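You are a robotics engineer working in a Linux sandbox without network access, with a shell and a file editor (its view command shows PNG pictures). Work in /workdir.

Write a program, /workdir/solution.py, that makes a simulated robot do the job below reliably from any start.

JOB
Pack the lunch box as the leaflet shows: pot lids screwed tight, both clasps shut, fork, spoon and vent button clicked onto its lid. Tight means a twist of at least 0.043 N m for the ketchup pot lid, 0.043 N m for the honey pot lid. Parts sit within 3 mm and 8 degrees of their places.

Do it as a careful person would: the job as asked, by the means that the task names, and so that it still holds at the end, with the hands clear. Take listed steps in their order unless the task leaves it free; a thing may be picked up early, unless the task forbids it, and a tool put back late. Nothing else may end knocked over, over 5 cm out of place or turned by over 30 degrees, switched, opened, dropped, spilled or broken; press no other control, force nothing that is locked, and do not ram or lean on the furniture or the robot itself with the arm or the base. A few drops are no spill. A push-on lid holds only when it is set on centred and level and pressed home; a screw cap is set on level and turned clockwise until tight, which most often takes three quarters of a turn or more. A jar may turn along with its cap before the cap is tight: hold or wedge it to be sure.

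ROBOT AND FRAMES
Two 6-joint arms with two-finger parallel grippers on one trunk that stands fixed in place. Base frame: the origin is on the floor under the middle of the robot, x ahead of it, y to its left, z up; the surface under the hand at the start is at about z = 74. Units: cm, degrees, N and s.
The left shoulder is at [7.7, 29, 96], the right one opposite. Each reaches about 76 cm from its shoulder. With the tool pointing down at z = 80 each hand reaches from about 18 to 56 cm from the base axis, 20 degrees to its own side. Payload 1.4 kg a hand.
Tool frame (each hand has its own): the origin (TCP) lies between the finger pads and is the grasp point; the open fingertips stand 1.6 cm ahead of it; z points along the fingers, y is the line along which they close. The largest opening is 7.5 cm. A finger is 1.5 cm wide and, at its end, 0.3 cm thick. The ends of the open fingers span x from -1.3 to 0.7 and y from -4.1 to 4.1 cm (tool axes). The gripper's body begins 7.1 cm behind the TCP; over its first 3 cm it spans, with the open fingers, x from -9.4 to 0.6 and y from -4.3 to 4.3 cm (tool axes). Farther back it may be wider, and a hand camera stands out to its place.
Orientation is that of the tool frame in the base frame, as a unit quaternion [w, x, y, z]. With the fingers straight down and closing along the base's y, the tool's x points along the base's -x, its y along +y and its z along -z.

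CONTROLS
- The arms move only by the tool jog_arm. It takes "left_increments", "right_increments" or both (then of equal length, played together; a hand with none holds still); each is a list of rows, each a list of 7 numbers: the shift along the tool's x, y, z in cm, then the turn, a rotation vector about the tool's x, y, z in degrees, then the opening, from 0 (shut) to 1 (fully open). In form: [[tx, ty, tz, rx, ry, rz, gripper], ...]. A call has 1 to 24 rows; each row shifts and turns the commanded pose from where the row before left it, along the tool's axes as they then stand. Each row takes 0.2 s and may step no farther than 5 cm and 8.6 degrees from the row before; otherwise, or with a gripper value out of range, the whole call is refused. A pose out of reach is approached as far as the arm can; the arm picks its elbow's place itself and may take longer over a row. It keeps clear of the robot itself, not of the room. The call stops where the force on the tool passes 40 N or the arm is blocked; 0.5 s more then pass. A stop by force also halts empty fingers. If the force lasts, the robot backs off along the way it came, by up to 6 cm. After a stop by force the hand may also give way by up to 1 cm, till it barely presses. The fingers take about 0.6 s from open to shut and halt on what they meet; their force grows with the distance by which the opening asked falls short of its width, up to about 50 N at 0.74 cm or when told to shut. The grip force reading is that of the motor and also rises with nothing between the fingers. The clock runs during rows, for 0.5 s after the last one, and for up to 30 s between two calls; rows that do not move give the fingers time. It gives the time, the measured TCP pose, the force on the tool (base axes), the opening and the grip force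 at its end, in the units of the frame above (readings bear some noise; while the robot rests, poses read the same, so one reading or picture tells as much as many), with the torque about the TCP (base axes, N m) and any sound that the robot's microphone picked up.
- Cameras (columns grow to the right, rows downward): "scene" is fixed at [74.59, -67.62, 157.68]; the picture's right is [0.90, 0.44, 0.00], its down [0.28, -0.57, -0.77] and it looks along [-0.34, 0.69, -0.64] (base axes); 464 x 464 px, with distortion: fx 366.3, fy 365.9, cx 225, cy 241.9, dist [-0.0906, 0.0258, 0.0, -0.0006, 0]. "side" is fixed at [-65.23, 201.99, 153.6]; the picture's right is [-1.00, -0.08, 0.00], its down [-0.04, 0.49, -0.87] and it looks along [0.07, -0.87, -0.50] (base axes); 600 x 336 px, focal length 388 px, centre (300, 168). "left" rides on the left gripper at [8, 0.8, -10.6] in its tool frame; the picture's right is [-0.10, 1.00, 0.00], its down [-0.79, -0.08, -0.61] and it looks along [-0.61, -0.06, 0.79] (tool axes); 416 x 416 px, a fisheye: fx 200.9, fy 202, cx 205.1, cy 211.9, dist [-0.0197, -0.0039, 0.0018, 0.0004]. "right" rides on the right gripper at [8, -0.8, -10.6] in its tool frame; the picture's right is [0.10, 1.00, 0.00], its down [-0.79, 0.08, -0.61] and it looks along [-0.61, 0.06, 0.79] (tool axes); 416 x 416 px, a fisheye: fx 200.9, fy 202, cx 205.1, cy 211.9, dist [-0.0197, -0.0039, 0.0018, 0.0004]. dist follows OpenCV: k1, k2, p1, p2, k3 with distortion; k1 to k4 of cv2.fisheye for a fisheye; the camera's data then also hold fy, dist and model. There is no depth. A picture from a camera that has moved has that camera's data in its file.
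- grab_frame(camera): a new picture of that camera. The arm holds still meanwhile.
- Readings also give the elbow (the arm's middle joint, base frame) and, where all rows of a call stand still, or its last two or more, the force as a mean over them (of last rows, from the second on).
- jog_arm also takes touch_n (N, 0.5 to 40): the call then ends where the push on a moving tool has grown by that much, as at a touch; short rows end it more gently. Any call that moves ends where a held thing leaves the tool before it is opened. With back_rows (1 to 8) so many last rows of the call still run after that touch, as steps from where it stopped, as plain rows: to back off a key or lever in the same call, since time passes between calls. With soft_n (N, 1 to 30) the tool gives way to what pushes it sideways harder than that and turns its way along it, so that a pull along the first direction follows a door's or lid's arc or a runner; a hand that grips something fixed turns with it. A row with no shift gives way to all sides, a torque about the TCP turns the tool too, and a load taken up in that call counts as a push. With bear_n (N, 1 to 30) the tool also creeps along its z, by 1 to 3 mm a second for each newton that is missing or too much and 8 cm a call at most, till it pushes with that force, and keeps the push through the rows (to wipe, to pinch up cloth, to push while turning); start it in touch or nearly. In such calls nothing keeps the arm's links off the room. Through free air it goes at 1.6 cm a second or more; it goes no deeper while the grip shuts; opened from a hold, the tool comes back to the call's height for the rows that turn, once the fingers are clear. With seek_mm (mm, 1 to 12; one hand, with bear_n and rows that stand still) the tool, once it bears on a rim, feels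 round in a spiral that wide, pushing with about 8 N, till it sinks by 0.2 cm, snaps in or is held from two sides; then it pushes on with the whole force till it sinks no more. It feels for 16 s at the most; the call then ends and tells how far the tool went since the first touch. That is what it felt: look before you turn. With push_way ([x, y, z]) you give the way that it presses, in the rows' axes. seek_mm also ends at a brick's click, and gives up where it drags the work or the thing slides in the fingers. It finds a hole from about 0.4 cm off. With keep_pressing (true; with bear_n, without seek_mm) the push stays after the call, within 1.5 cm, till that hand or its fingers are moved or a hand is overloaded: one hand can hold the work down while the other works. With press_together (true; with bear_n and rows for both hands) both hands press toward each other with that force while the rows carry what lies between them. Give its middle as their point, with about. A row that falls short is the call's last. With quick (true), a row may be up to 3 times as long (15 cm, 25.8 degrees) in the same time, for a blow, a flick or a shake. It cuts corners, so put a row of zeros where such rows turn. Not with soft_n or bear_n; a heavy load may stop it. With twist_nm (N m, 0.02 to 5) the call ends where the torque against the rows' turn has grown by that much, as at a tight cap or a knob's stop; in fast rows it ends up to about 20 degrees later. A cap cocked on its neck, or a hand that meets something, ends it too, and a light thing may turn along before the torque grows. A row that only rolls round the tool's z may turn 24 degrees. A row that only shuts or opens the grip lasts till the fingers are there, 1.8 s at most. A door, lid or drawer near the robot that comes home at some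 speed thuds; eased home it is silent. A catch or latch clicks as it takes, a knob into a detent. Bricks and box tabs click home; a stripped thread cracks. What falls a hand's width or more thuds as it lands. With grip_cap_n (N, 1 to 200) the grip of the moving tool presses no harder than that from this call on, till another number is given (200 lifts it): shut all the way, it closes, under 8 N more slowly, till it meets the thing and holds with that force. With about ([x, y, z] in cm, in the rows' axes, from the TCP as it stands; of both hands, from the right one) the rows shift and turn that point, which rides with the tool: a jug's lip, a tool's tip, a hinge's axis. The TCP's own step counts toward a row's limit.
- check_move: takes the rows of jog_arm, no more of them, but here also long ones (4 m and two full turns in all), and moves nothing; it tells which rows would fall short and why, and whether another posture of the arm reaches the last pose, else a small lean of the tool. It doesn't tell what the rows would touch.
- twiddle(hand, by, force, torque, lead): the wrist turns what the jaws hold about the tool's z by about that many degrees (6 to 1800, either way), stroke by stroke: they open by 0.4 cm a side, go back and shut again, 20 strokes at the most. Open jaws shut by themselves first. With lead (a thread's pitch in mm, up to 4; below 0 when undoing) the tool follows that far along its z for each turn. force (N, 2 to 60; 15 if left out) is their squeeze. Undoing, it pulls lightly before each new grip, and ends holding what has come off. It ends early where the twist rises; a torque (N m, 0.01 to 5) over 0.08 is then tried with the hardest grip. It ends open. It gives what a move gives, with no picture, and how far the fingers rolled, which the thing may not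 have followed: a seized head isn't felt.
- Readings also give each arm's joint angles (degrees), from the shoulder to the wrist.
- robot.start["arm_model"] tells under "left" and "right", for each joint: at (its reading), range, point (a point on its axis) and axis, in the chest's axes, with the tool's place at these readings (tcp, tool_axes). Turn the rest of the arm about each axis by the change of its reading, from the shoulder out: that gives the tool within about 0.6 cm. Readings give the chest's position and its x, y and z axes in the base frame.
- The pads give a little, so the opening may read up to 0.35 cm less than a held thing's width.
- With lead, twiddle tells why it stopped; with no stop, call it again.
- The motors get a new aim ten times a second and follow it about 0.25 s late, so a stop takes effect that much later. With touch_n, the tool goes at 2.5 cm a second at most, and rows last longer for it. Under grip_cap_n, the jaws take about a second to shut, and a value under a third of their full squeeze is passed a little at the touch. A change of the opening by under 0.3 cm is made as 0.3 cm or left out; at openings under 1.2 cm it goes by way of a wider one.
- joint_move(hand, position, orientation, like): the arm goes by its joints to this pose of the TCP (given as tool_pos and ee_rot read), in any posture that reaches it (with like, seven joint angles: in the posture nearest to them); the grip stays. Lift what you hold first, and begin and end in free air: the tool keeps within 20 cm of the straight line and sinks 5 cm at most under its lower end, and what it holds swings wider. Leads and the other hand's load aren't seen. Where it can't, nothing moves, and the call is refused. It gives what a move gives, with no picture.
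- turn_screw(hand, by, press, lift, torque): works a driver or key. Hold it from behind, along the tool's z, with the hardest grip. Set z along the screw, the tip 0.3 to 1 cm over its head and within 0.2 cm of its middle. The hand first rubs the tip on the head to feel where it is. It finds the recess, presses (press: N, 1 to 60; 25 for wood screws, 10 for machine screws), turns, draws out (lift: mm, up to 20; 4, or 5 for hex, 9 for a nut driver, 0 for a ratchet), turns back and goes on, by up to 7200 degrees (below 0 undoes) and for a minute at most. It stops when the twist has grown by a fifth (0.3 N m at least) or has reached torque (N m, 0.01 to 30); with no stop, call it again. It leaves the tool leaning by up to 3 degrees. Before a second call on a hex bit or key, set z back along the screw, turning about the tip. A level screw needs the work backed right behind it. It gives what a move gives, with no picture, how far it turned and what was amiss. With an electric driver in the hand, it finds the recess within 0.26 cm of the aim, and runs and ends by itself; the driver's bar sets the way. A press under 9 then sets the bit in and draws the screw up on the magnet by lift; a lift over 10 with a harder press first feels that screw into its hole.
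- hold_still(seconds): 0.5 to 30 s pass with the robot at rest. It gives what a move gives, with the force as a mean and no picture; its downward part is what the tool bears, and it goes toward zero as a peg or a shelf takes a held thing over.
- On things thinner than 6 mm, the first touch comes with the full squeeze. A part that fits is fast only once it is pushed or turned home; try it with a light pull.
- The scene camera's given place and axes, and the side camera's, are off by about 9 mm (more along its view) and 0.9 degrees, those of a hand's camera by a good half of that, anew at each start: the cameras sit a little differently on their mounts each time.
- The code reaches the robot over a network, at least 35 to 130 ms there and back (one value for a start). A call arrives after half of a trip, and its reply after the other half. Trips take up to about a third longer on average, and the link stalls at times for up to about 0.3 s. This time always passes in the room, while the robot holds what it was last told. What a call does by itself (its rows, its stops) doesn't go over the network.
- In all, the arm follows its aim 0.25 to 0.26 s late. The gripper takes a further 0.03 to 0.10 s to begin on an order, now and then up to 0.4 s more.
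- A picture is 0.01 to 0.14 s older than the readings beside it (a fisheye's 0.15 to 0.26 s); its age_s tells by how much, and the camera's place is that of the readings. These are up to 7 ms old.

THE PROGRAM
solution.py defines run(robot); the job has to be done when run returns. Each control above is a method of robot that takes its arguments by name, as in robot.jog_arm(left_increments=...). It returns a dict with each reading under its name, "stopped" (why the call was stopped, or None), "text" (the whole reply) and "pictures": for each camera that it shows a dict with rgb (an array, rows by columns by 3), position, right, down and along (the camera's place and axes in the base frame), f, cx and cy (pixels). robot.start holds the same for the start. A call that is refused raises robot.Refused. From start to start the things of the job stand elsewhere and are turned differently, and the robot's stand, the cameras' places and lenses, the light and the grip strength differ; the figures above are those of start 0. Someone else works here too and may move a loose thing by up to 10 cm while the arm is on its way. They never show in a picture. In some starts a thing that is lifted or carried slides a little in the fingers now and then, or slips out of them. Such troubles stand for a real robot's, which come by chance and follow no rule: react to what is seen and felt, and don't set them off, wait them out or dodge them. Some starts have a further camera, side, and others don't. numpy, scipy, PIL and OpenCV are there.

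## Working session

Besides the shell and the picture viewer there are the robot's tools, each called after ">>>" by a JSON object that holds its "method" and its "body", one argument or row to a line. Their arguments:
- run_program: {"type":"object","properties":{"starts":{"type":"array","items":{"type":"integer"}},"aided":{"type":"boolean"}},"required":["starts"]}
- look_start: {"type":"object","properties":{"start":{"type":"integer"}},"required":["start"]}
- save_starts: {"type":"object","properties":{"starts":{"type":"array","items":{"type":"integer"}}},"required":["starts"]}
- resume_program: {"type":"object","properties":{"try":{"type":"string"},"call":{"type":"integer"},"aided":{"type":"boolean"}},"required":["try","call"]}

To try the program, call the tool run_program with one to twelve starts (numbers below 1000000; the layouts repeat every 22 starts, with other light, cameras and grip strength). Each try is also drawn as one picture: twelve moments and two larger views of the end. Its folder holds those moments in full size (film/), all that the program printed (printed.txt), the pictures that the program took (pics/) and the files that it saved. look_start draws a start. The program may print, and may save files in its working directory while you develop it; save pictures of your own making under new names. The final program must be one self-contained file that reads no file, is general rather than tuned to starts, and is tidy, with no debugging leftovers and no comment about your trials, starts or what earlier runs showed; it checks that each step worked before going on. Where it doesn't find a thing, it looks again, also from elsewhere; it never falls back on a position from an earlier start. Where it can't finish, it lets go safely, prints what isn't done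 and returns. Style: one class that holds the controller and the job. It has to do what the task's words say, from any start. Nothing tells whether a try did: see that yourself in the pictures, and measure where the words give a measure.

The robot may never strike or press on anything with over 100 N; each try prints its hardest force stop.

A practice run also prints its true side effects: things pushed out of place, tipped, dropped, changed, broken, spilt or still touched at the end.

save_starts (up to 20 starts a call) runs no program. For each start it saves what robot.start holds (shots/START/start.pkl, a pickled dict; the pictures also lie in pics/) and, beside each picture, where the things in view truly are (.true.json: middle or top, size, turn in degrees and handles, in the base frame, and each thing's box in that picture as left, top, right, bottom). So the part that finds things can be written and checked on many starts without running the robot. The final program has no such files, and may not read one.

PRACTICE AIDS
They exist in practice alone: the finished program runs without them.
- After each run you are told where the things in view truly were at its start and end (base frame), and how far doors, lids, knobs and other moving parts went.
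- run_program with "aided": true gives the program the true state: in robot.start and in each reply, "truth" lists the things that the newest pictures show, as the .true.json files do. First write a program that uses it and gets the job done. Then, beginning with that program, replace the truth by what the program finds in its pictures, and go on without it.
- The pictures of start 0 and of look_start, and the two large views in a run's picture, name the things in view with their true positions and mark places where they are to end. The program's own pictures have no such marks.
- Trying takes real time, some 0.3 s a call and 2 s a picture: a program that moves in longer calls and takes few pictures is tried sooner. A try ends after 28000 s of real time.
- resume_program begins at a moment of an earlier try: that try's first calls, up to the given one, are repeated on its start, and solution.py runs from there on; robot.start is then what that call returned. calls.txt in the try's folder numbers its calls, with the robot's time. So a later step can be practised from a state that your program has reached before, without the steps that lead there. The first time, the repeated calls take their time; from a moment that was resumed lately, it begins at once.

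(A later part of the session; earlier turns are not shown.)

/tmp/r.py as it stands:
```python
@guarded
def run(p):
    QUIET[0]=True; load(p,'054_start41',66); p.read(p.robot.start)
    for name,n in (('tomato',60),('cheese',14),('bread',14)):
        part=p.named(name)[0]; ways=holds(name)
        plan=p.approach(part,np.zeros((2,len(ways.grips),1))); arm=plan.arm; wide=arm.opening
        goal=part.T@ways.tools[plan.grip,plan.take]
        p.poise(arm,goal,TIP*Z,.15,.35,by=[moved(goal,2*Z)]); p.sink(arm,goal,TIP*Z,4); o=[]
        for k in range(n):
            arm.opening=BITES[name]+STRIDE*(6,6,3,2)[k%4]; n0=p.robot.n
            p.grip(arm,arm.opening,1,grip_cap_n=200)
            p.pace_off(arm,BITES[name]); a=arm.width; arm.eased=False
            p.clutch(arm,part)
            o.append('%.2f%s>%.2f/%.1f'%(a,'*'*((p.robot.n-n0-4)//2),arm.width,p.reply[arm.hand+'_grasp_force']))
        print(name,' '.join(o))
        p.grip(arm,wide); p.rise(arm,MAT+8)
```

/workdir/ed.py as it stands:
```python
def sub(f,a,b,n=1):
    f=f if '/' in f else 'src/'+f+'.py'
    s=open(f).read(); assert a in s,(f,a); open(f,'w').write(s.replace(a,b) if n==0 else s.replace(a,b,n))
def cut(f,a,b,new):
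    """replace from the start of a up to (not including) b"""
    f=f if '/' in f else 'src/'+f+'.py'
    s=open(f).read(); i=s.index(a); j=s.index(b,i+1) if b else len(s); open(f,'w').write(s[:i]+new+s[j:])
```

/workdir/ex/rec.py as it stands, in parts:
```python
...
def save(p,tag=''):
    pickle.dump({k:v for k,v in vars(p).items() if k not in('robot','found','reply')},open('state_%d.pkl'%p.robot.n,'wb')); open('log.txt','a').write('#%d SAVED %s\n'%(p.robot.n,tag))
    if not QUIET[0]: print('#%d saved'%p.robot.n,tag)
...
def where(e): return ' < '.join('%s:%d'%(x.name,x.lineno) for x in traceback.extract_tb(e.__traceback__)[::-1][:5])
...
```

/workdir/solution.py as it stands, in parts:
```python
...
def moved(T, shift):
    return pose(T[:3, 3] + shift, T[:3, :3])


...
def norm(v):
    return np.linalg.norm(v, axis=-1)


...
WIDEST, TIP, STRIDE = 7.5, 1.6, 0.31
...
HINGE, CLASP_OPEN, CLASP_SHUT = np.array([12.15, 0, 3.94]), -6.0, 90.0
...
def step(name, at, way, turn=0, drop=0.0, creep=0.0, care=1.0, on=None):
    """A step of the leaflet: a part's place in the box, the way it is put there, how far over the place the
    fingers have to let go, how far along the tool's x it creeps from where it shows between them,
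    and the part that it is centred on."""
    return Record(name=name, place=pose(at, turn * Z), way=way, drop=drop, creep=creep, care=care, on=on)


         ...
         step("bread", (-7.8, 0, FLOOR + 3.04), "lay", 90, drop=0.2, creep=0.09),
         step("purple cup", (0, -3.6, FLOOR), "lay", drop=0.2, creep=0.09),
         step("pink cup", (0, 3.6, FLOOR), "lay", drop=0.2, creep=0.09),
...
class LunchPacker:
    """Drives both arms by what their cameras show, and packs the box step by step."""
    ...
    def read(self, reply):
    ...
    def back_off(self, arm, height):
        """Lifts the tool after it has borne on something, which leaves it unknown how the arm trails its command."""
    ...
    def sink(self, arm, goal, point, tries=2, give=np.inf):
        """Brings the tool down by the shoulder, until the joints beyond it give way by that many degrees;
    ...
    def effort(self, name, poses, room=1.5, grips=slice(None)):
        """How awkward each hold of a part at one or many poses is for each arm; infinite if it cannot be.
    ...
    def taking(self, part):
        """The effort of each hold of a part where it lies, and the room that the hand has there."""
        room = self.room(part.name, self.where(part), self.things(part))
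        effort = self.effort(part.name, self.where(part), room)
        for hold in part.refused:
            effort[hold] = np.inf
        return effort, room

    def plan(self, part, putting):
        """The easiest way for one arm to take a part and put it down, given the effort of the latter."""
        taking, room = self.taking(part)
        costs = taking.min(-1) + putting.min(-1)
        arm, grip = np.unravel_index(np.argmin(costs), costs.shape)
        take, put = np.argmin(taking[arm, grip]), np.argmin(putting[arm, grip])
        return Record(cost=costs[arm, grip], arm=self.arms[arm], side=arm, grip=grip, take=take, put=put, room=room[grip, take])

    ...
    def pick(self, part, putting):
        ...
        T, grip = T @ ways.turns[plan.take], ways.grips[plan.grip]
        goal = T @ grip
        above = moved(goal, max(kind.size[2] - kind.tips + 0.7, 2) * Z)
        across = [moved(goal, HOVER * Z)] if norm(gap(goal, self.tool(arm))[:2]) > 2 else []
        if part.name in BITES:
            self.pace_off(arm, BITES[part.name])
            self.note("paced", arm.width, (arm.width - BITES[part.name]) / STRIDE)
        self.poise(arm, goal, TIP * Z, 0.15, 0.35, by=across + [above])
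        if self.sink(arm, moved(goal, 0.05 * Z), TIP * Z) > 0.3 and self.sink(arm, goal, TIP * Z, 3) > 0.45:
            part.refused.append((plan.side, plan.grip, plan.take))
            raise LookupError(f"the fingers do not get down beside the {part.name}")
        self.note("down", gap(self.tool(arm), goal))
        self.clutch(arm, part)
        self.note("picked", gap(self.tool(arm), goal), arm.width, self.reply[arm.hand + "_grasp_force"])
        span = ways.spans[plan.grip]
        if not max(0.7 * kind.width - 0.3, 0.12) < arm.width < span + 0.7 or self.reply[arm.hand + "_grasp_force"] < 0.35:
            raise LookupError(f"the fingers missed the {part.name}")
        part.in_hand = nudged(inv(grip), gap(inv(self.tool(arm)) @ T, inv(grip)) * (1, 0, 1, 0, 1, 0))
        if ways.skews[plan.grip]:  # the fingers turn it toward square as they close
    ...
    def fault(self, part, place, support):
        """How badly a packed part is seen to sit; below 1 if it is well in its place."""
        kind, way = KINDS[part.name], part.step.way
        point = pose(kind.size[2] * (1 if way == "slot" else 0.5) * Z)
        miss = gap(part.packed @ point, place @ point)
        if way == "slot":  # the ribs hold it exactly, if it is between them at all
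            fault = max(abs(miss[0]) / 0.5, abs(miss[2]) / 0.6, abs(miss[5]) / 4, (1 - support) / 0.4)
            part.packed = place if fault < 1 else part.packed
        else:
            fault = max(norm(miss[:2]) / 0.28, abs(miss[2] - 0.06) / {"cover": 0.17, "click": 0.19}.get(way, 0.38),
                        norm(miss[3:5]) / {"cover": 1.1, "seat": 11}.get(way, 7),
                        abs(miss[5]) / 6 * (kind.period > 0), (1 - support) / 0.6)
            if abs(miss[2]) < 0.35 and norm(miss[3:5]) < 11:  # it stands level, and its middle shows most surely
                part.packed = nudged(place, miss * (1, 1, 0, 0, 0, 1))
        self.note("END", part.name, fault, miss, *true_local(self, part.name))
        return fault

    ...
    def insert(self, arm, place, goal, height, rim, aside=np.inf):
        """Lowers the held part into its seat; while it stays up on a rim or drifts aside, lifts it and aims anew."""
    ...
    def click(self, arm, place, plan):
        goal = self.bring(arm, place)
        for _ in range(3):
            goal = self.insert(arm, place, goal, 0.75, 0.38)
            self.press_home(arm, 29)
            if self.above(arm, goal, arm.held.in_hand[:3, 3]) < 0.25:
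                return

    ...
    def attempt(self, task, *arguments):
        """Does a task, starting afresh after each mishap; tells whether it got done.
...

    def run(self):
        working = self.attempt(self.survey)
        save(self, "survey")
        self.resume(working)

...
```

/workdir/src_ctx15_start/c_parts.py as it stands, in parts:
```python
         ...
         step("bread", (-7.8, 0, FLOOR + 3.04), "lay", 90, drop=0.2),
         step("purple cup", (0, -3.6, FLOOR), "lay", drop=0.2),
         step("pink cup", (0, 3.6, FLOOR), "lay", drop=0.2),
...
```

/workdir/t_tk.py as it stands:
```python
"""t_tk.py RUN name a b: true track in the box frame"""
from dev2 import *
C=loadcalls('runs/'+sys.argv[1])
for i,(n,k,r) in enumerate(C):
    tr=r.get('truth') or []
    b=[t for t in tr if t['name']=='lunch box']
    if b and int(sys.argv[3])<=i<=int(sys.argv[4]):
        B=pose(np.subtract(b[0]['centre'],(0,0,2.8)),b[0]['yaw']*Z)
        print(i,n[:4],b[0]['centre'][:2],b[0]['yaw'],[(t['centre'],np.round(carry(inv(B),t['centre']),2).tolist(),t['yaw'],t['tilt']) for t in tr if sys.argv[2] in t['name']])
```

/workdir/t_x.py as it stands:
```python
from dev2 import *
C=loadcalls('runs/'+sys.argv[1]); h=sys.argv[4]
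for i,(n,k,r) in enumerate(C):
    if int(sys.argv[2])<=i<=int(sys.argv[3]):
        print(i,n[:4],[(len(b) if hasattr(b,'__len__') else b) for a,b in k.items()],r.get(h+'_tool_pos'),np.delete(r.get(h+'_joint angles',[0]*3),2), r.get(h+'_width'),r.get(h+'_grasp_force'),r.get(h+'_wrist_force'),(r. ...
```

```bash
cd /workdir && python t_tk.py 056_start52 "bread" 372 900 2>/dev/null | awk '{k=$0; sub(/^[0-9]+ [a-z_]+ /,"",k); if(k!=p) print; p=k}' | cut -c1-150 | head -14; python t_x.py 056_start52 381 393 left 2>/dev/null | cut -c1-130; cat ex/r.py
```

```text
372 grab [39.7, -4.0] -81.0 [([38.5, 3.8, 79.0], [-7.89, 0.03, 4.2], -81.0, 0), ([38.5, 3.7, 77.4], [-7.79, 0.02, 2.6], 99.0, 0)]
381 jog_ [39.7, -4.0] -81.0 [([38.6, 3.8, 79.0], [-7.88, 0.13, 4.2], -81.0, 0), ([38.6, 3.6, 77.4], [-7.68, 0.1, 2.6], 99.0, 0)]
382 jog_ [39.8, -4.0] -81.0 [([38.6, 3.8, 79.0], [-7.89, 0.03, 4.2], -81.0, 0), ([38.6, 3.6, 77.4], [-7.69, 0.0, 2.6], 99.0, 0)]
390 jog_ [40.0, -4.0] -81.0 [([39.0, 3.8, 79.6], [-7.86, 0.23, 4.2], -81.0, 5), ([38.8, 3.7, 78.0], [-7.79, 0.02, 2.6], 99.0, 5)]
391 jog_ [40.6, -3.9] -81.0 [([42.0, 4.3, 80.0], [-7.88, 2.67, 3.7], -82.0, 12), ([41.6, 4.1, 78.4], [-7.75, 2.24, 2.1], 98.0, 12)]
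392 jog_ [39.8, -4.0] -81.0 [([40.9, 4.1, 79.0], [-7.83, 2.35, 4.2], -82.0, 0), ([41.0, 4.0, 77.4], [-7.71, 2.44, 2.6], 99.0, 0)]
393 jog_ [37.4, 0.8] -84.0 [([38.8, 8.8, 79.0], [-7.81, 2.23, 4.2], -84.0, 0), ([38.8, 8.7, 77.4], [-7.71, 2.22, 2.6], 96.0, 0)]
408 jog_ [37.1, 0.6] -85.0 [([38.7, 8.6, 79.0], [-7.83, 2.29, 4.2], -85.0, 0), ([38.7, 8.4, 77.4], [-7.63, 2.27, 2.6], 94.0, 0)]
495 jog_ [37.1, 0.6] -85.0 [([38.7, 8.6, 79.0], [-7.83, 2.29, 4.2], -85.0, 0), ([38.8, 8.4, 77.4], [-7.62, 2.37, 2.6], 94.0, 0)]
502 jog_ [37.1, 0.6] -85.0 [([38.7, 8.6, 79.0], [-7.83, 2.29, 4.2], -85.0, 0), ([38.8, 8.5, 77.4], [-7.72, 2.38, 2.6], 94.0, 0)]
767 jog_ [37.1, 0.6] -85.0 [([38.8, 8.6, 79.0], [-7.82, 2.39, 4.2], -85.0, 0), ([38.8, 8.5, 77.4], [-7.72, 2.38, 2.6], 94.0, 0)]
768 jog_ [37.1, 0.6] -85.0 [([38.7, 8.6, 79.0], [-7.83, 2.29, 4.2], -85.0, 0), ([38.8, 8.5, 77.4], [-7.72, 2.38, 2.6], 94.0, 0)]
772 jog_ [37.1, 0.6] -85.0 [([38.8, 8.6, 79.0], [-7.82, 2.39, 4.2], -85.0, 0), ([38.8, 8.5, 77.4], [-7.72, 2.38, 2.6], 94.0, 0)]
836 jog_ [37.1, 0.6] -85.0 [([38.8, 8.6, 79.0], [-7.82, 2.39, 4.2], -86.0, 0), ([38.8, 8.5, 77.4], [-7.72, 2.38, 2.6], 94.0, 0)]
381 jog_ [7] [44.11, -2.81, 80.96] [ 44.9  50.   72.6  43.7  88.8 -67.1] 5.93 0.0 [0.0, -0.8, 7.5] 
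382 jog_ [2] [44.61, -3.55, 81.17] [ 44.9  50.2  72.   42.2  88.  -66.8] 5.95 0.0 [-0.8, 0.7, -0.2] 
383 jog_ [2] [44.22, -3.56, 81.06] [ 44.9  50.2  72.   42.9  87.  -66.9] 5.95 0.1 [-1.8, 0.8, 0.5] 
384 jog_ [2] [44.21, -3.56, 81.07] [ 44.9  50.2  72.1  42.9  87.  -66.8] 5.95 0.2 [0.9, -1.1, 0.8] 
385 jog_ [2] [44.15, -3.5, 81.08] [ 44.9  50.2  72.   43.2  87.  -66.9] 5.95 0.1 [-2.8, 2.6, -0.7] 
386 jog_ [2] [44.16, -3.47, 81.09] [ 44.8  50.2  72.   43.2  87.  -66.9] 5.95 0.3 [1.0, -1.8, 0.6] 
387 jog_ [2] [44.15, -3.45, 80.96] [ 44.8  50.3  72.   43.2  87.  -66.9] 5.95 0.2 [-2.9, 3.2, 4.8] 
388 jog_ [2] [44.14, -3.48, 80.9] [ 45.1  50.8  71.2  43.8  87.8 -66.9] 5.95 0.2 [-7.1, 4.8, 8.8] 
389 jog_ [2] [44.14, -3.48, 80.81] [ 45.4  51.3  70.5  44.5  88.5 -67. ] 5.93 0.1 [-6.9, 4.1, 12.9] 
390 jog_ [2] [44.58, -3.45, 80.73] [ 45.4  52.4  69.   45.2  89.9 -66.9] 5.95 0.0 [-4.5, 0.2, 16.1] 
391 jog_ [2] [45.28, -3.37, 80.47] [ 45.5  53.2  68.6  44.   91.9 -67. ] 5.95 0.1 [-4.9, 4.0, 18.9] 
392 jog_ [200, 6] [43.28, -2.13, 80.94] [ 45.1  52.4  67.7  51.2  88.8 -67.1] 5.95 0.0 [-4.8, 5.6, -0.6] 
393 jog_ [24] [24.82, 37.83, 97.74] [-15.9   2.2 105.4  81.6  93.4 -18.1] 7.44 0.0 [-0.7, -1.4, -3.1] 
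@guarded
def run(p):
    QUIET[0]=True; load(p,'RUN',NN); p.read(p.robot.start); p.resume(True)
```

```bash
cd /workdir && cat > /tmp/e1.py <<'E'
from ed import *
sub('c_parts','''FLOOR), "lay", drop=0.2, creep=0.09),''','''FLOOR), "lay", drop=0.2),''',0)
sub('k_steps','''            fault = max(norm(miss[:2]) / 0.28, abs(miss[2] - 0.06) / {"cover": 0.17, "click": 0.19}.get(way, 0.38),
''','''            fault = max(norm(miss[:2]) / 0.28, (miss[2] - 0.06) / {"cover": 0.17, "click": 0.21}.get(way, 0.38), -miss[2] / 0.4,
''')
sub('k_steps','''self.insert(arm, place, goal, 0.75, 0.38)''','''self.insert(arm, place, goal, 0.75, 0.38, 0.21)''')
sub('i_plan','''        effort = self.effort(part.name, self.where(part), room)
''','''        effort = self.effort(part.name, self.where(part), room if part.packed is None else room - 0.15)
''')
sub('j_handle','''        if self.sink(arm, moved(goal, 0.05 * Z), TIP * Z) > 0.3 and self.sink(arm, goal, TIP * Z, 3) > 0.45:
            part.refused.append((plan.side, plan.grip, plan.take))
''','''        short = self.sink(arm, moved(goal, 0.05 * Z), TIP * Z)
        if short > 1.2 or short > 0.3 and self.sink(arm, goal, TIP * Z, 3) > 0.45:
            part.refused.append((plan.side, plan.grip, plan.take))
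            self.back_off(arm, 2.0)
''')
cut('l_job','    def run(self):',None,'''    def pack_all(self):
        """Takes the steps in their order, as far as they can be done."""
        working = True
        while working and self.steps:
            if self.lid_on and min(self.clasps.values()) < CLASP_SHUT:
                working = self.attempt(self.shut_clasps)
            else:
                working = self.attempt(self.pack, self.steps[0])
            save(self, self.steps[0].name if self.steps else "end")

    def finish(self):
        """Takes the hands clear and tells how the job stands."""
        self.attempt(self.let_go)
        left = [step.name for step in self.steps] + ["clasps"] * int(min(self.clasps.values()) < CLASP_SHUT)
        if self.doubtful:
            print("May not sit exactly in place:", ", ".join(self.doubtful))
        print("Not done: " + ", ".join(left) if left else "The lunch box is packed.")

    def run(self):
        if self.attempt(self.survey):
            save(self, "survey")
            self.pack_all()
        self.finish()
''')
E
python /tmp/e1.py 2>&1 || (cat ed.py); sed -i 's/p.resume(True)/p.pack_all(); p.finish()/' ex/r.py
cat > src/z_run.py <<'E'
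def run(robot):
    LunchPacker(robot).run()
E
cat > build.py <<'E'
#!/usr/bin/env python3
import sys,glob,ast
s='\n\n'.join(open(f).read().strip('\n')+'\n' for f in sorted(glob.glob('/workdir/src/[a-d]_*.py')))
s+=''.join('\n'+open(f).read().strip('\n')+'\n' for f in sorted(glob.glob('/workdir/src/[e-y]_*.py')))
def debug(n):
    if isinstance(n,ast.Expr) and isinstance(n.value,ast.Call): return ast.unparse(n.value.func) in('self.note','save')
    return isinstance(n,(ast.For,ast.If)) and not n.orelse and all(map(debug,n.body))
if not sys.argv[1:]:
    drop={k for n in ast.walk(ast.parse(s)) if debug(n) for k in range(n.lineno,n.end_lineno+1)}
    s=''.join(l for k,l in enumerate(s.splitlines(True),1) if k not in drop and not l.rstrip().endswith('#D'))
s+='\n\n'+'\n\n'.join(open(f).read() for f in (['/workdir/ex/rec.py']+sys.argv[1:] if sys.argv[1:] else ['/workdir/src/z_run.py']))
open('/workdir/solution.py','w').write(s); compile(s,'solution.py','exec'); print(len(s.splitlines()),'lines')
E
./build.py && grep -n "note\|save(\|true_local\|view.support\|#D" solution.py | head; python -m pyflakes solution.py 2>&1 | head; grep -n "support" src/g_survey.py src/e_see.py | cut -c1-170; grep -c "fingers do not get down" runs/05[2346]*/log.txt | grep -v ':0'
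```

```text
2217 lines
1209:        view.support = found.support, found.count
1744:        """Whether the robot lets the hand take a part as planned; notes it if not."""
python3.13: No module named pyflakes
src/g_survey.py:35:            start = max(trials, key=lambda found: found.support * found.count).T
src/g_survey.py:38:        view.support = found.support, found.count
src/g_survey.py:40:        if found.support < (0.6 if far else 0.44) or found.count < 40:
src/g_survey.py:66:        self.note("agree", *["%d/%d" % (found.support * 100, found.length) for found in fits])
src/g_survey.py:67:        return any(found.length > 60 and found.support < 0.6 - 0.13 * self.surveys for found in fits)
runs/052_start7/log.txt:2
runs/053_start33/log.txt:1
runs/053_start35/log.txt:2
runs/056_start47/log.txt:1
runs/056_start49/log.txt:1
runs/056_start52/log.txt:1
```

```bash
cd /workdir && sed -n 1,60p src/g_survey.py; sed -n 1,30p src/a_geom.py
```

```text
    # ------------------------------------------------------------ the first survey

    def balance(self, arm, views):
        """Takes the camera's colour cast out of its pictures, and finds its mount."""
        mean = np.mean([view.picture["rgb"][view.valid].mean(0) for view in views], 0)
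        arm.gains = np.array([0.98, 1.0, 0.885]) * mean[1] / mean
        for view in views:
            view.gains = np.float32(arm.gains)
        self.fit_mount(arm, views)
        for view in views:
            self.placed(view)

    def spot_box(self, views):
        """The box's rough pose, up to a half turn; None if it does not show."""
        teal = mapper(views, MAT + 3)(lambda view: tint(view, "teal")) > 0.5
        patch = largest_patch(cv2.morphologyEx(np.uint8(teal), cv2.MORPH_OPEN, np.ones((9, 9))))
        return pose((*patch[0], MAT), patch[1] * Z) if patch and patch[2] > 18 and patch[3] > 10 else None

    def loosen_box(self, shift=3.0, turn=6.0):
        """Forgets exactly where the box stands."""
        self.doubt[-6:] = self.doubt[:, -6:] = 0
        self.doubt[-6:, -6:] = np.diag([shift, shift, 0.02, 0.05, 0.05, turn]) ** 2

    def sight_box(self, view):
        """Fits the box in a view and learns from it; gives its pose as seen from there, or None."""
        spread = self.box_doubt(self.placed(view))[1]
        view.blockers += [(body, self.where(lid)) for lid in self.named("box lid") for body in [LID_PLATE]
                          if lid.packed is not None and not self.lid_on]
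        sights, start = [(view, self.box_bodies() + self.lid_on)], self.box.T
        unsure = np.sqrt(np.diag(spread)[:2])
        if norm(unsure) > 1.5:
            shares = np.linspace(-1, 1, 3 if unsure.max() < 7 else 7)
            trials = [fit(sights, moved(start, (i * unsure[0], j * unsure[1], 0)), spread, (24, 16, 10, 6, 3), start)
                      for i in shares for j in shares]
            start = max(trials, key=lambda found: found.support * found.count).T
        reaches = (16, 12, 8, 6, 4, 3, 2, 2) if norm(unsure) > 0.5 else (5, 3, 2, 2)
        found = fit(sights, start, spread, reaches, self.box.T)
        view.support = found.support, found.count
        far = norm(unsure) > 1.5 or norm(gap(found.T, self.box.T)[:2]) > 1
        if found.support < (0.6 if far else 0.44) or found.count < 40:
            hidden = norm(unsure) < 0.5 and found.length <= 140
            return self.box.T if hidden else None
        from_tool = inv(view.tool) @ found.T
        self.learn(view, found)
        return self.placed(view).tool @ from_tool

    def box_bodies(self):
        return [BOX_SHELL] + BOX_LUGS + clasp(1, self.clasps[1]) + clasp(-1, self.clasps[-1])

    def calibrate(self, views):
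        """Learns the arms' errors from views of the box, the nearest first."""
        views = sorted(views, key=lambda view: norm(view.T[:3, 3] - self.box.T[:3, 3]))
        self.state = np.r_[ERRORS_MEAN.ravel(), ERRORS_MEAN.ravel()]
        for shift in (4.0, 1.0):
            self.doubt = np.diag(np.r_[ERRORS_SPREAD.ravel(), ERRORS_SPREAD.ravel(), np.ones(6)] ** 2)
            self.loosen_box(shift)
            missed = [view for view in views if self.sight_box(view) is None]
            missed = [view for view in missed if self.sight_box(view) is None]
        for view in views:
            self.placed(view)
"""Packs the lunch box as its leaflet shows.

Units are cm, degrees and N.  Poses are 4 x 4 matrices in the base frame.
"""
from functools import lru_cache
from types import SimpleNamespace as Record

import cv2
import numpy as np
from scipy.linalg import block_diag
from scipy.optimize import linear_sum_assignment, linprog
from scipy.spatial import ConvexHull
from scipy.spatial.transform import Rotation

# ---------------------------------------------------------------- poses

X, Y, Z = np.eye(3)


def rot(vector):
    """Rotation matrix of a rotation vector in degrees."""
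    return cv2.Rodrigues(np.radians(np.asarray(vector, float)))[0]


def rotvec(matrix):
    return np.degrees(Rotation.from_matrix(matrix[:3, :3]).as_rotvec())


def pose(position=(0, 0, 0), turn=(0, 0, 0)):
    out = np.eye(4)
```

```bash
cd /workdir && sed -i 's/        view.support = found.support, found.count$/        view.support = found.support, found.count  #D/' src/g_survey.py && ./build.py ex/all.py && grep -h "^wall" runs/056*/log.txt; ls runs/056_start46 | grep -v state_ | head -20; free -m | head -2; df -h /workdir | tail -1
```

```text
2310 lines
wall 1918 cpu 89 mem 437
wall 2611 cpu 115 mem 270
wall 1971 cpu 85 mem 271
wall 2069 cpu 93 mem 423
wall 1776 cpu 77 mem 271
wall 2421 cpu 96 mem 416
wall 2220 cpu 110 mem 271
wall 2675 cpu 111 mem 270
calls.pkl
calls.txt
film
film.png
log.txt
pics
printed.txt
solution.py
views.pkl
               total        used        free      shared  buff/cache   available
Mem:            3984         399        3495          13         346        3585
/dev/vda        252G  7.5G   74G  10% /
```

>>> {"method": "run_program", "body": {
  "starts": [54,55,56,57,58,59,60,61,62,63],
  "aided": true
}}

```text
start 54: the program ran to its end; ended at 1247 s after 821 calls; force stops 0; side effects: none; picture: runs/057_start54/film.png
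truly, at the start (base frame, cm): lunch box middle [54.7, -7.2, 77.6], turned -73.0 degrees; divider middle [54.0, -34.3, 77.5], turned -90.0 degrees; divider middle [54.0, -38.7, 77.5], turned -90.0 degrees; ice pack middle [50.0, -49.7, 75.5], turned 126.0 degrees; egg bread finger middle [37.0, -39.5, 75.6], turned -87.0 degrees; egg bread finger middle [33.7, -45.7, 75.6], turned -77.0 degrees; pink snack cup middle [27.6, -21.3, 75.9], turned -158.0 degrees; purple snack cup middle [30.6, -32.3, 76.1], turned -85.0 degrees; cherry tomato middle [41.7, -32.5, 76.2], turned -90.0 degrees; round cheese middle [35.3, 0.6, 75.8], turned -36.0 degrees; ketchup pot middle [27.4, 1.9, 76.2], turned -32.0 degrees; honey pot middle [31.0, 24.4, 76.1], turned 81.0 degrees; lunch box lid middle [51.2, 23.1, 76.1], turned -38.0 degrees; ketchup pot lid middle [27.9, 9.7, 75.2], turned 38.0 degrees; honey pot lid middle [32.7, 17.0, 75.4], turned -90.0 degrees; lunch fork middle [41.3, -6.0, 75.3], turned -90.0 degrees
truly, at the end (base frame, cm): lunch box middle [40.7, -4.9, 77.6], turned -91.0 degrees; divider middle [40.7, -1.0, 77.4], turned -91.0 degrees; divider middle [40.5, -8.9, 77.4], turned -91.0 degrees; ice pack middle [41.0, 3.0, 75.9], turned 89.0 degrees; egg bread finger middle [40.7, 2.7, 77.4], turned -92.0 degrees; egg bread finger middle [40.9, 2.8, 79.0], turned -90.0 degrees; pink snack cup middle [44.2, -5.1, 76.5], turned 138.0 degrees; purple snack cup middle [37.0, -4.8, 76.5], turned -83.0 degrees; ketchup pot middle [44.1, -12.7, 76.9], turned 125.0 degrees; honey pot middle [36.9, -12.6, 76.9], turned -81.0 degrees; lunch box lid middle [40.6, -5.0, 81.4], turned -91.0 degrees; ketchup pot lid middle [44.1, -12.7, 78.3], turned -143.0 degrees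; lunch fork middle [45.0, -5.1, 81.6], turned -91.0 degrees; lunch spoon middle [36.2, -4.9, 81.6], turned -92.0 degrees; vent button middle [40.8, 3.0, 81.7], turned -56.0 degrees; right lunch box clasp middle [40.4, -17.0, 80.3], turned to -0.0 degrees (shut 0.0, open 100.0)
truly, parts that move: right lunch box clasp turns from 0 (shut) to 100 (open) degrees: -0 at the start, -0 to -0 on the way, -0 at the end
The lunch box is packed.

start 55: the program ran to its end; ended at 1504 s after 980 calls; force stops 0; side effects: none; picture: runs/057_start55/film.png
truly, at the start (base frame, cm): lunch box middle [54.4, -4.2, 77.6], turned -89.0 degrees; divider middle [55.2, -24.5, 77.5], turned -89.0 degrees; divider middle [55.3, -28.9, 77.5], turned -89.0 degrees; ice pack middle [59.1, -38.1, 75.5], turned -59.0 degrees; egg bread finger middle [38.3, -29.9, 75.6], turned -86.0 degrees; egg bread finger middle [33.1, -39.0, 75.6], turned -171.0 degrees; pink snack cup middle [35.0, -13.0, 76.1], turned -89.0 degrees; purple snack cup middle [30.9, -23.2, 76.1], turned -97.0 degrees; cherry tomato middle [42.9, -22.9, 76.2], turned -89.0 degrees; round cheese middle [47.7, -36.1, 75.8], turned 79.0 degrees; ketchup pot middle [35.4, 2.6, 76.5], turned -75.0 degrees; honey pot middle [34.2, 11.0, 76.5], turned -89.0 degrees; lunch box lid middle [50.1, 32.1, 76.2], turned 49.0 degrees; ketchup pot lid middle [33.3, 19.0, 75.4], turned -89.0 degrees; honey pot lid middle [31.7, 33.2, 75.1], turned 40.0 degrees; lunch fork middle [42.1, 3.6, 75.3], turned -89.0 degrees
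truly, at the end (base frame, cm): lunch box middle [40.4, -4.3, 77.6], turned -91.0 degrees; divider middle [40.2, -8.1, 77.4], turned -91.0 degrees; divider middle [40.3, -0.4, 77.4], turned -91.0 degrees; ice pack middle [40.4, 3.5, 75.9], turned -91.0 degrees; egg bread finger middle [40.5, 3.5, 77.4], turned -91.0 degrees; egg bread finger middle [40.4, 3.6, 79.0], turned -91.0 degrees; pink snack cup middle [43.8, -4.3, 76.5], turned -136.0 degrees; purple snack cup middle [36.7, -4.2, 76.5], turned -126.0 degrees; ketchup pot middle [43.8, -12.1, 76.9], turned -1.0 degrees; honey pot middle [36.7, -12.0, 76.9], turned -164.0 degrees; lunch box lid middle [40.3, -4.3, 81.4], turned -91.0 degrees; ketchup pot lid middle [43.8, -12.1, 78.3], turned 21.0 degrees; honey pot lid middle [36.7, -12.0, 78.3], turned 19.0 degrees; lunch fork middle [44.7, -4.3, 81.6], turned -91.0 degrees; lunch spoon middle [35.9, -4.2, 81.6], turned -91.0 degrees; vent button middle [40.4, 3.7, 81.7], turned 0.0 degrees
Trying again: the fingers missed the pink cup.
Trying again: the ketchup pot has slipped out of the fingers.
The lunch box is packed.

start 56: the program ran to its end; ended at 1449 s after 1000 calls; force stops 0; side effects: none; picture: runs/057_start56/film.png
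truly, at the start (base frame, cm): lunch box middle [51.5, -4.9, 77.6], turned -87.0 degrees; divider middle [49.1, -24.3, 77.5], turned -91.0 degrees; divider middle [49.1, -28.7, 77.5], turned -91.0 degrees; ice pack middle [40.9, -38.6, 75.5], turned -175.0 degrees; egg bread finger middle [32.0, -29.2, 75.6], turned -88.0 degrees; egg bread finger middle [52.2, -37.7, 75.6], turned -126.0 degrees; pink snack cup middle [29.3, -12.2, 76.1], turned -91.0 degrees; purple snack cup middle [29.2, -21.0, 76.1], turned -91.0 degrees; cherry tomato middle [36.9, -22.3, 76.2], turned -91.0 degrees; round cheese middle [22.3, -23.0, 75.4], turned -107.0 degrees; ketchup pot middle [22.9, 5.4, 76.2], turned -78.0 degrees; honey pot middle [22.9, -4.5, 76.2], turned -85.0 degrees; lunch box lid middle [45.9, 24.6, 76.2], turned -1.0 degrees; ketchup pot lid middle [29.5, 15.4, 75.4], turned 75.0 degrees; honey pot lid middle [26.9, 29.6, 75.4], turned -136.0 degrees; lunch fork middle [36.9, 4.2, 75.3], turned -91.0 degrees
truly, at the end (base frame, cm): lunch box middle [41.5, -2.0, 77.6], turned -67.0 degrees; divider middle [42.9, -5.7, 77.4], turned -67.0 degrees; divider middle [39.9, 1.6, 77.4], turned -67.0 degrees; lunch box lid middle [41.5, -2.0, 81.4], turned -67.0 degrees; ketchup pot lid middle [47.7, -7.8, 78.3], turned -143.0 degrees; honey pot lid middle [41.1, -10.5, 78.3], turned 53.0 degrees; lunch fork middle [45.6, -0.4, 81.6], turned -67.0 degrees; lunch spoon middle [37.5, -3.7, 81.6], turned -67.0 degrees; vent button middle [38.4, 5.3, 81.7], turned -161.0 degrees; divider stand middle [49.1, -26.4, 75.7], turned -91.0 degrees; left lunch box clasp middle [36.8, 9.2, 80.3], turned to -0.0 degrees (shut 0.0, open 100.0); red napkin middle [45.6, -57.2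, 75.6], its own corners [[41.7, -60.0, 74.1], [36.1, -53.5, 74.1], [43.7, -47.6, 75.0], [56.6, -66.2, 74.1]], 27% lying open; right lunch box clasp middle [46.1, -13.2, 80.3], turned to -0.0 degrees (shut 0.0, open 100.0); egg carrier middle [47.5, 57.5, 77.0], turned -90.0 degrees; lunch box board middle [41.0, -3.9, 74.4], turned -91.0 degrees
truly, parts that move: left lunch box clasp turns from 0 (shut) to 100 (open) degrees: -0 at the start, -0 to -0 on the way, -0 at the end; right lunch box clasp turns from 0 (shut) to 100 (open) degrees: -0 at the start, -0 to -0 on the way, -0 at the end
Trying again: the cheese is out of reach.
Trying again: the ketchup pot is out of reach.
The lunch box is packed.

start 57: the program ran to its end; ended at 1493 s after 965 calls; force stops 0; side effects: none; picture: runs/057_start57/film.png
truly, at the start (base frame, cm): lunch box middle [51.7, 1.5, 77.6], turned -80.0 degrees; divider middle [49.0, -14.3, 77.5], turned -90.0 degrees; divider middle [49.0, -18.7, 77.5], turned -90.0 degrees; ice pack middle [44.9, -28.2, 75.5], turned -156.0 degrees; egg bread finger middle [27.4, -22.6, 75.6], turned 126.0 degrees; egg bread finger middle [26.2, -30.5, 75.6], turned -89.0 degrees; pink snack cup middle [24.3, -11.9, 76.1], turned -140.0 degrees; purple snack cup middle [59.3, -30.5, 75.7], turned 85.0 degrees; cherry tomato middle [36.7, -12.5, 76.2], turned -90.0 degrees; round cheese middle [24.2, 4.7, 75.8], turned -44.0 degrees; ketchup pot middle [28.5, 14.0, 76.5], turned -90.0 degrees; honey pot middle [41.8, 23.7, 76.5], turned -5.0 degrees; lunch box lid middle [46.3, 41.1, 76.2], turned 100.0 degrees; ketchup pot lid middle [22.1, 29.9, 75.1], turned -61.0 degrees; honey pot lid middle [28.3,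 40.7, 75.4], turned 19.0 degrees; lunch fork middle [36.3, 14.0, 75.3], turned -90.0 degrees
truly, at the end (base frame, cm): lunch box middle [40.6, 2.6, 77.6], turned -80.0 degrees; divider middle [41.3, -1.3, 77.4], turned -80.0 degrees; divider middle [39.8, 6.4, 77.4], turned -80.0 degrees; ice pack middle [39.3, 10.2, 75.9], turned -80.0 degrees; egg bread finger middle [39.1, 10.1, 77.4], turned 100.0 degrees; egg bread finger middle [39.3, 10.1, 79.0], turned -79.0 degrees; pink snack cup middle [44.1, 3.2, 76.5], turned 172.0 degrees; purple snack cup middle [37.0, 2.0, 76.5], turned 97.0 degrees; cherry tomato middle [44.2, 3.2, 77.0], turned -95.0 degrees; round cheese middle [37.0, 1.9, 76.6], turned -22.0 degrees; ketchup pot middle [45.4, -4.5, 76.9], turned 107.0 degrees; honey pot middle [38.3, -5.7, 76.9], turned 158.0 degrees; lunch box lid middle [40.5, 2.6, 81.4], turned -80.0 degrees; honey pot lid middle [38.3, -5.7, 78.3], turned 103.0 degrees; lunch fork middle [44.8, 3.4, 81.6], turned -80.0 degrees; lunch spoon middle [36.2, 1.9, 81.6], turned -80.0 degrees
Trying again: the honey pot lid is not where it was.
The lunch box is packed.

start 58: the program ran to its end; ended at 1296 s after 809 calls; force stops 0; side effects: none; picture: runs/057_start58/film.png
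truly, at the start (base frame, cm): lunch box middle [55.2, 3.2, 77.6], turned -90.0 degrees; divider middle [55.9, -17.1, 77.5], turned -90.0 degrees; divider middle [55.9, -21.5, 77.5], turned -90.0 degrees; ice pack middle [59.6, -31.4, 75.5], turned 70.0 degrees; egg bread finger middle [40.1, -22.7, 75.6], turned 74.0 degrees; egg bread finger middle [29.8, -33.2, 75.3], turned 21.0 degrees; pink snack cup middle [33.2, -11.0, 76.1], turned 2.0 degrees; purple snack cup middle [29.4, -19.0, 75.9], turned -75.0 degrees; cherry tomato middle [43.5, -15.4, 76.2], turned -90.0 degrees; round cheese middle [57.3, 20.0, 75.8], turned -79.0 degrees; ketchup pot middle [28.5, 29.4, 76.1], turned 132.0 degrees; honey pot middle [28.6, -2.1, 76.1], turned -165.0 degrees; lunch box lid middle [51.5, 31.7, 76.2], turned 0.0 degrees; ketchup pot lid middle [28.5, 21.6, 75.1], turned -53.0 degrees; honey pot lid middle [33.5, 40.2, 75.3], turned -117.0 degrees; lunch fork middle [42.9, 11.1, 75.3], turned -90.0 degrees
truly, at the end (base frame, cm): lunch box middle [43.5, 1.1, 77.6], turned -66.0 degrees; divider middle [45.1, -2.5, 77.4], turned -66.0 degrees; divider middle [41.9, 4.6, 77.4], turned -66.0 degrees; egg bread finger middle [40.4, 8.1, 77.4], turned 115.0 degrees; pink snack cup middle [46.7, 2.6, 76.5], turned 85.0 degrees; purple snack cup middle [40.2, -0.4, 76.5], turned -115.0 degrees; round cheese middle [40.2, -0.3, 76.6], turned -97.0 degrees; ketchup pot middle [50.0, -4.5, 76.9], turned -171.0 degrees; honey pot middle [43.5, -7.5, 76.9], turned -44.0 degrees; lunch box lid middle [43.5, 1.1, 81.4], turned -65.0 degrees; honey pot lid middle [43.5, -7.5, 78.3], turned -18.0 degrees; lunch fork middle [47.5, 2.9, 81.6], turned -66.0 degrees; lunch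 spoon middle [39.5, -0.8, 81.6], turned -66.0 degrees; vent button middle [40.2, 8.3, 81.7], turned -140.0 degrees; left lunch box clasp middle [38.5, 12.1, 80.3], turned to -0.0 degrees (shut 0.0, open 100.0); red napkin middle [50.6, -52.2, 75.6], its own corners [[46.7, -55.0, 74.1], [41.1, -48.5, 74.1], [48.7, -42.6, 75.0], [61.6, -61.2, 74.1]], 27% lying open
truly, parts that move: left lunch box clasp turns from 0 (shut) to 100 (open) degrees: -0 at the start, -0 to -0 on the way, -0 at the end
The lunch box is packed.

start 59: the program ran to its end; ended at 1641 s after 1094 calls; force stops 0; side effects: none; picture: runs/057_start59/film.png
truly, at the start (base frame, cm): lunch box middle [55.4, -4.0, 77.6], turned -88.0 degrees; divider middle [56.6, -24.3, 77.5], turned -88.0 degrees; divider middle [56.8, -28.7, 77.5], turned -88.0 degrees; ice pack middle [63.8, -41.9, 75.3], turned -98.0 degrees; egg bread finger middle [39.8, -30.1, 75.6], turned -85.0 degrees; egg bread finger middle [37.1, -40.3, 75.6], turned -74.0 degrees; pink snack cup middle [33.9, -2.9, 76.1], turned 91.0 degrees; purple snack cup middle [31.1, -18.9, 76.1], turned -93.0 degrees; cherry tomato middle [44.3, -22.9, 76.2], turned -88.0 degrees; round cheese middle [25.8, -10.5, 75.0], turned -65.0 degrees; ketchup pot middle [31.2, 33.8, 76.1], turned -20.0 degrees; honey pot middle [34.2, 4.1, 76.5], turned -152.0 degrees; lunch box lid middle [55.2, 30.1, 76.2], turned 94.0 degrees; ketchup pot lid middle [39.7, 13.8, 75.4], turned 113.0 degrees; honey pot lid middle [38.2, 26.2, 75.4], turned -95.0 degrees; lunch fork middle [43.0, 3.5, 75.3], turned -88.0 degrees
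truly, at the end (base frame, cm): lunch box middle [41.8, 1.9, 77.6], turned -97.0 degrees; divider middle [41.4, -1.9, 77.4], turned -97.0 degrees; divider middle [42.2, 5.9, 77.4], turned -97.0 degrees; ice pack middle [42.8, 9.7, 75.9], turned -97.0 degrees; egg bread finger middle [42.7, 9.6, 77.4], turned -97.0 degrees; egg bread finger middle [42.7, 9.6, 79.0], turned -95.0 degrees; pink snack cup middle [45.2, 1.5, 76.5], turned 26.0 degrees; cherry tomato middle [45.3, 1.4, 77.0], turned -80.0 degrees; honey pot middle [37.3, -5.3, 76.9], turned 37.0 degrees; lunch box lid middle [41.8, 1.9, 81.4], turned -97.0 degrees; ketchup pot lid middle [44.5, -6.2, 78.3], turned -151.0 degrees; honey pot lid middle [37.3, -5.3, 78.3], turned 52.0 degrees; lunch fork middle [46.2, 1.3, 81.6], turned -97.0 degrees; lunch spoon middle [37.4, 2.4, 81.6], turned -97.0 degrees; vent button middle [42.8, 9.8, 81.7], turned 111.0 degrees; left lunch box clasp middle [43.3, 14.0, 80.3], turned to -0.0 degrees (shut 0.0, open 100.0)
truly, parts that move: left lunch box clasp turns from 0 (shut) to 100 (open) degrees: -0 at the start, -0 to -0 on the way, -0 at the end
Trying again: the bread has slipped out of the fingers.
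Trying again: the tomato has slipped out of the fingers.
The lunch box is packed.

start 60: the program ran to its end; ended at 1620 s after 1106 calls; force stops 0; side effects: none; picture: runs/057_start60/film.png
truly, at the start (base frame, cm): lunch box middle [54.1, -8.3, 77.6], turned -93.0 degrees; divider middle [53.6, -28.6, 77.5], turned -93.0 degrees; divider middle [53.4, -33.0, 77.5], turned -93.0 degrees; ice pack middle [47.2, -44.1, 75.5], turned -180.0 degrees; egg bread finger middle [36.4, -33.0, 75.6], turned -90.0 degrees; egg bread finger middle [38.8, -42.7, 75.6], turned -40.0 degrees; pink snack cup middle [32.3, -16.4, 76.1], turned 172.0 degrees; purple snack cup middle [27.3, -23.8, 75.9], turned 9.0 degrees; cherry tomato middle [41.4, -26.2, 76.2], turned -93.0 degrees; round cheese middle [26.7, -8.5, 75.0], turned 8.0 degrees; ketchup pot middle [35.7, -9.6, 76.5], turned -85.0 degrees; honey pot middle [28.3, 7.6, 76.2], turned -157.0 degrees; lunch box lid middle [51.9, 20.3, 76.2], turned -3.0 degrees; ketchup pot lid middle [33.5, 14.4, 75.4], turned -112.0 degrees; honey pot lid middle [32.4, 25.8, 75.4], turned -162.0 degrees; lunch fork middle [42.3, 0.3, 75.3], turned -93.0 degrees
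truly, at the end (base frame, cm): lunch box middle [42.2, -8.0, 77.6], turned -67.0 degrees; divider middle [43.8, -11.6, 77.4], turned -67.0 degrees; divider middle [40.7, -4.5, 77.4], turned -67.0 degrees; ice pack middle [39.0, -0.9, 75.9], turned -66.0 degrees; egg bread finger middle [39.0, -0.9, 77.4], turned -66.0 degrees; egg bread finger middle [39.2, -0.9, 79.0], turned -66.0 degrees; pink snack cup middle [45.4, -6.6, 76.5], turned 169.0 degrees; purple snack cup middle [39.0, -9.5, 76.5], turned -36.0 degrees; ketchup pot middle [48.7, -13.7, 76.9], turned -23.0 degrees; honey pot middle [41.9, -16.6, 76.9], turned -46.0 degrees; lunch box lid middle [42.2, -8.1, 81.4], turned -67.0 degrees; ketchup pot lid middle [48.7, -13.7, 78.3], turned 32.0 degrees; honey pot lid middle [41.9, -16.6, 78.3], turned -28.0 degrees; lunch fork middle [46.3, -6.3, 81.6], turned -66.0 degrees; lunch spoon middle [38.2, -9.9, 81.7], turned -66.0 degrees; vent button middle [39.1, -0.8, 81.7], turned -43.0 degrees
Trying again: the box's way is no longer clear.
Trying again: the ketchup pot is not where it was.
The lunch box is packed.

start 61: the program ran to its end; ended at 1562 s after 954 calls; force stops 0; side effects: none; picture: runs/057_start61/film.png
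truly, at the start (base frame, cm): lunch box middle [55.5, -1.4, 77.6], turned 104.0 degrees; divider middle [55.5, -27.8, 77.5], turned -89.0 degrees; divider middle [55.6, -32.2, 77.5], turned -89.0 degrees; ice pack middle [63.9, -42.8, 75.5], turned 176.0 degrees; egg bread finger middle [29.5, -42.0, 75.4], turned -168.0 degrees; egg bread finger middle [43.8, -44.2, 75.6], turned -163.0 degrees; pink snack cup middle [51.2, -20.7, 76.1], turned -148.0 degrees; purple snack cup middle [32.9, -31.9, 76.1], turned 108.0 degrees; cherry tomato middle [43.2, -26.3, 76.2], turned -89.0 degrees; round cheese middle [37.2, -20.3, 75.8], turned 37.0 degrees; ketchup pot middle [30.8, -22.9, 76.5], turned -91.0 degrees; honey pot middle [34.1, 7.5, 76.5], turned -89.0 degrees; lunch box lid middle [54.4, 28.0, 76.0], turned 157.0 degrees; ketchup pot lid middle [34.4, 13.5, 75.4], turned -4.0 degrees; honey pot lid middle [29.8, 20.9, 75.4], turned 47.0 degrees; lunch fork middle [42.1, 0.2, 75.3], turned -89.0 degrees
truly, at the end (base frame, cm): lunch box middle [40.6, -4.3, 77.6], turned 102.0 degrees; divider middle [41.3, -8.0, 77.4], turned -78.0 degrees; divider middle [39.7, -0.4, 77.4], turned -78.0 degrees; ice pack middle [42.2, -11.8, 75.9], turned -78.0 degrees; egg bread finger middle [42.3, -11.8, 77.4], turned -77.0 degrees; egg bread finger middle [42.4, -11.8, 79.0], turned -77.0 degrees; pink snack cup middle [37.0, -5.0, 76.5], turned -75.0 degrees; purple snack cup middle [44.1, -3.5, 76.5], turned 123.0 degrees; cherry tomato middle [37.0, -4.9, 77.0], turned 144.0 degrees; round cheese middle [44.0, -3.4, 76.6], turned 162.0 degrees; ketchup pot middle [35.4, 2.7, 76.9], turned 85.0 degrees; honey pot middle [42.5, 4.2, 76.9], turned 107.0 degrees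; lunch box lid middle [40.6, -4.3, 81.4], turned 102.0 degrees; ketchup pot lid middle [35.4, 2.7, 78.3], turned 77.0 degrees; lunch fork middle [36.3, -5.2, 81.6], turned 102.0 degrees; lunch spoon middle [44.9, -3.4, 81.6], turned 102.0 degrees
Trying again: the fingers missed the ice pack.
Trying again: the cheese has slipped out of the fingers.
The lunch box is packed.

start 62: the program ran to its end; ended at 3507 s after 2572 calls; force stops 0; side effects: none; picture: runs/057_start62/film.png
truly, at the start (base frame, cm): lunch box middle [56.3, 3.6, 77.6], turned -80.0 degrees; divider middle [53.7, -20.4, 77.5], turned -92.0 degrees; divider middle [53.6, -24.8, 77.5], turned -92.0 degrees; ice pack middle [49.3, -33.8, 75.5], turned 89.0 degrees; egg bread finger middle [36.6, -25.1, 75.6], turned -89.0 degrees; egg bread finger middle [33.7, -37.5, 75.4], turned 168.0 degrees; pink snack cup middle [34.1, -8.0, 76.1], turned -92.0 degrees; purple snack cup middle [33.8, -16.8, 76.1], turned -92.0 degrees; cherry tomato middle [41.5, -18.3, 76.2], turned -92.0 degrees; round cheese middle [30.0, 0.1, 75.8], turned 8.0 degrees; ketchup pot middle [36.3, 6.7, 76.5], turned 133.0 degrees; honey pot middle [34.3, 16.0, 76.5], turned -92.0 degrees; lunch box lid middle [40.4, 37.3, 76.0], turned -179.0 degrees; ketchup pot lid middle [42.6, 24.6, 75.4], turned -159.0 degrees; honey pot lid middle [27.8, 22.9, 75.0], turned 93.0 degrees; lunch fork middle [41.8, 8.2, 75.3], turned -92.0 degrees
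truly, at the end (base frame, cm): lunch box middle [42.5, -1.2, 77.6], turned -111.0 degrees; divider middle [41.1, -4.9, 77.4], turned -112.0 degrees; divider middle [43.8, 2.4, 77.4], turned -111.0 degrees; ice pack middle [45.2, 6.2, 75.9], turned -112.0 degrees; egg bread finger middle [45.2, 6.0, 79.0], turned 71.0 degrees; egg bread finger middle [45.2, 6.1, 77.4], turned 70.0 degrees; pink snack cup middle [45.7, -2.5, 76.5], turned -125.0 degrees; purple snack cup middle [39.1, 0.2, 76.5], turned -3.0 degrees; cherry tomato middle [45.8, -2.3, 77.0], turned -66.0 degrees; round cheese middle [39.2, 0.2, 76.6], turned 19.0 degrees; ketchup pot middle [42.9, -9.8, 76.9], turned -26.0 degrees; honey pot middle [36.2, -7.1, 77.2], turned 60.0 degrees; lunch box lid middle [40.4, 37.6, 76.0], turned -178.0 degrees; ketchup pot lid middle [42.6, 24.6, 75.4], turned -159.0 degrees; honey pot lid middle [27.7, 22.9, 75.0], turned 87.0 degrees; lunch fork middle [49.1, -28.8, 75.3], turned 178.0 degrees
Trying again: the box's way is no longer clear.
Trying again: the box's way is no longer clear.
Trying again: the box's way is no longer clear.
Trying again: the box's way is no longer clear.
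Trying again: the box's way is no longer clear.
Trying again: the honey pot has slipped out of the fingers.
Trying again: the honey pot lid does not go into its place.
Trying again: the honey pot lid does not go into its place.
Trying again: the honey pot lid does not go into its place.
Trying again: the honey pot lid does not go into its place.
Trying again: the honey pot lid does not go into its place.
Trying again: the honey pot lid does not go into its place.
Not done: honey pot lid, ketchup pot lid, box lid, vent button, spoon, fork, clasps

start 63: the program ran to its end; ended at 1461 s after 924 calls; force stops 0; side effects: none; picture: runs/057_start63/film.png
truly, at the start (base frame, cm): lunch box middle [54.5, 7.2, 77.6], turned -90.0 degrees; divider middle [54.9, -13.1, 77.5], turned -90.0 degrees; divider middle [54.9, -17.5, 77.5], turned -90.0 degrees; ice pack middle [47.7, -23.5, 75.5], turned 94.0 degrees; egg bread finger middle [31.3, -30.5, 75.4], turned -141.0 degrees; egg bread finger middle [46.8, -30.8, 75.3], turned 92.0 degrees; pink snack cup middle [35.0, -1.2, 76.1], turned -90.0 degrees; purple snack cup middle [32.1, 7.6, 76.1], turned 170.0 degrees; cherry tomato middle [42.6, -11.3, 76.2], turned -90.0 degrees; round cheese middle [28.6, -16.8, 75.5], turned -160.0 degrees; ketchup pot middle [34.5, 15.3, 76.5], turned -90.0 degrees; honey pot middle [31.2, 24.9, 76.5], turned -106.0 degrees; lunch box lid middle [51.1, 35.7, 76.2], turned 0.0 degrees; ketchup pot lid middle [33.8, 30.8, 75.4], turned -90.0 degrees; honey pot lid middle [35.3, 43.0, 75.4], turned 111.0 degrees; lunch fork middle [42.3, 15.2, 75.3], turned -90.0 degrees
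truly, at the end (base frame, cm): lunch box middle [42.2, 3.6, 77.6], turned -67.0 degrees; divider middle [43.6, 0.0, 77.4], turned -67.0 degrees; divider middle [40.7, 7.2, 77.4], turned -67.0 degrees; ice pack middle [39.2, 10.8, 75.9], turned 113.0 degrees; egg bread finger middle [39.2, 10.9, 79.0], turned -68.0 degrees; egg bread finger middle [39.2, 10.6, 77.4], turned 113.0 degrees; pink snack cup middle [45.4, 5.0, 76.5], turned -21.0 degrees; purple snack cup middle [38.8, 2.2, 76.5], turned -139.0 degrees; ketchup pot middle [48.5, -2.2, 76.9], turned 16.0 degrees; honey pot middle [41.9, -5.0, 76.9], turned -10.0 degrees; lunch box lid middle [42.1, 3.6, 81.4], turned -67.0 degrees; ketchup pot lid middle [48.5, -2.2, 78.3], turned 79.0 degrees; honey pot lid middle [41.9, -5.0, 78.3], turned -134.0 degrees; lunch fork middle [46.2, 5.3, 81.6], turned -67.0 degrees; lunch spoon middle [38.0, 1.9, 81.6], turned -67.0 degrees; vent button middle [39.0, 11.0, 81.7], turned 91.0 degrees
truly, parts that move: left lunch box clasp turns from 0 (shut) to 100 (open) degrees: 100 at the start, 100 to 100 on the way, 100 at the end; right lunch box clasp turns from 0 (shut) to 100 (open) degrees: 100 at the start, 100 to 100 on the way, 100 at the end
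Trying again: the box's way is no longer clear.
Trying again: the fingers missed the ketchup pot lid.
The lunch box is packed.
```

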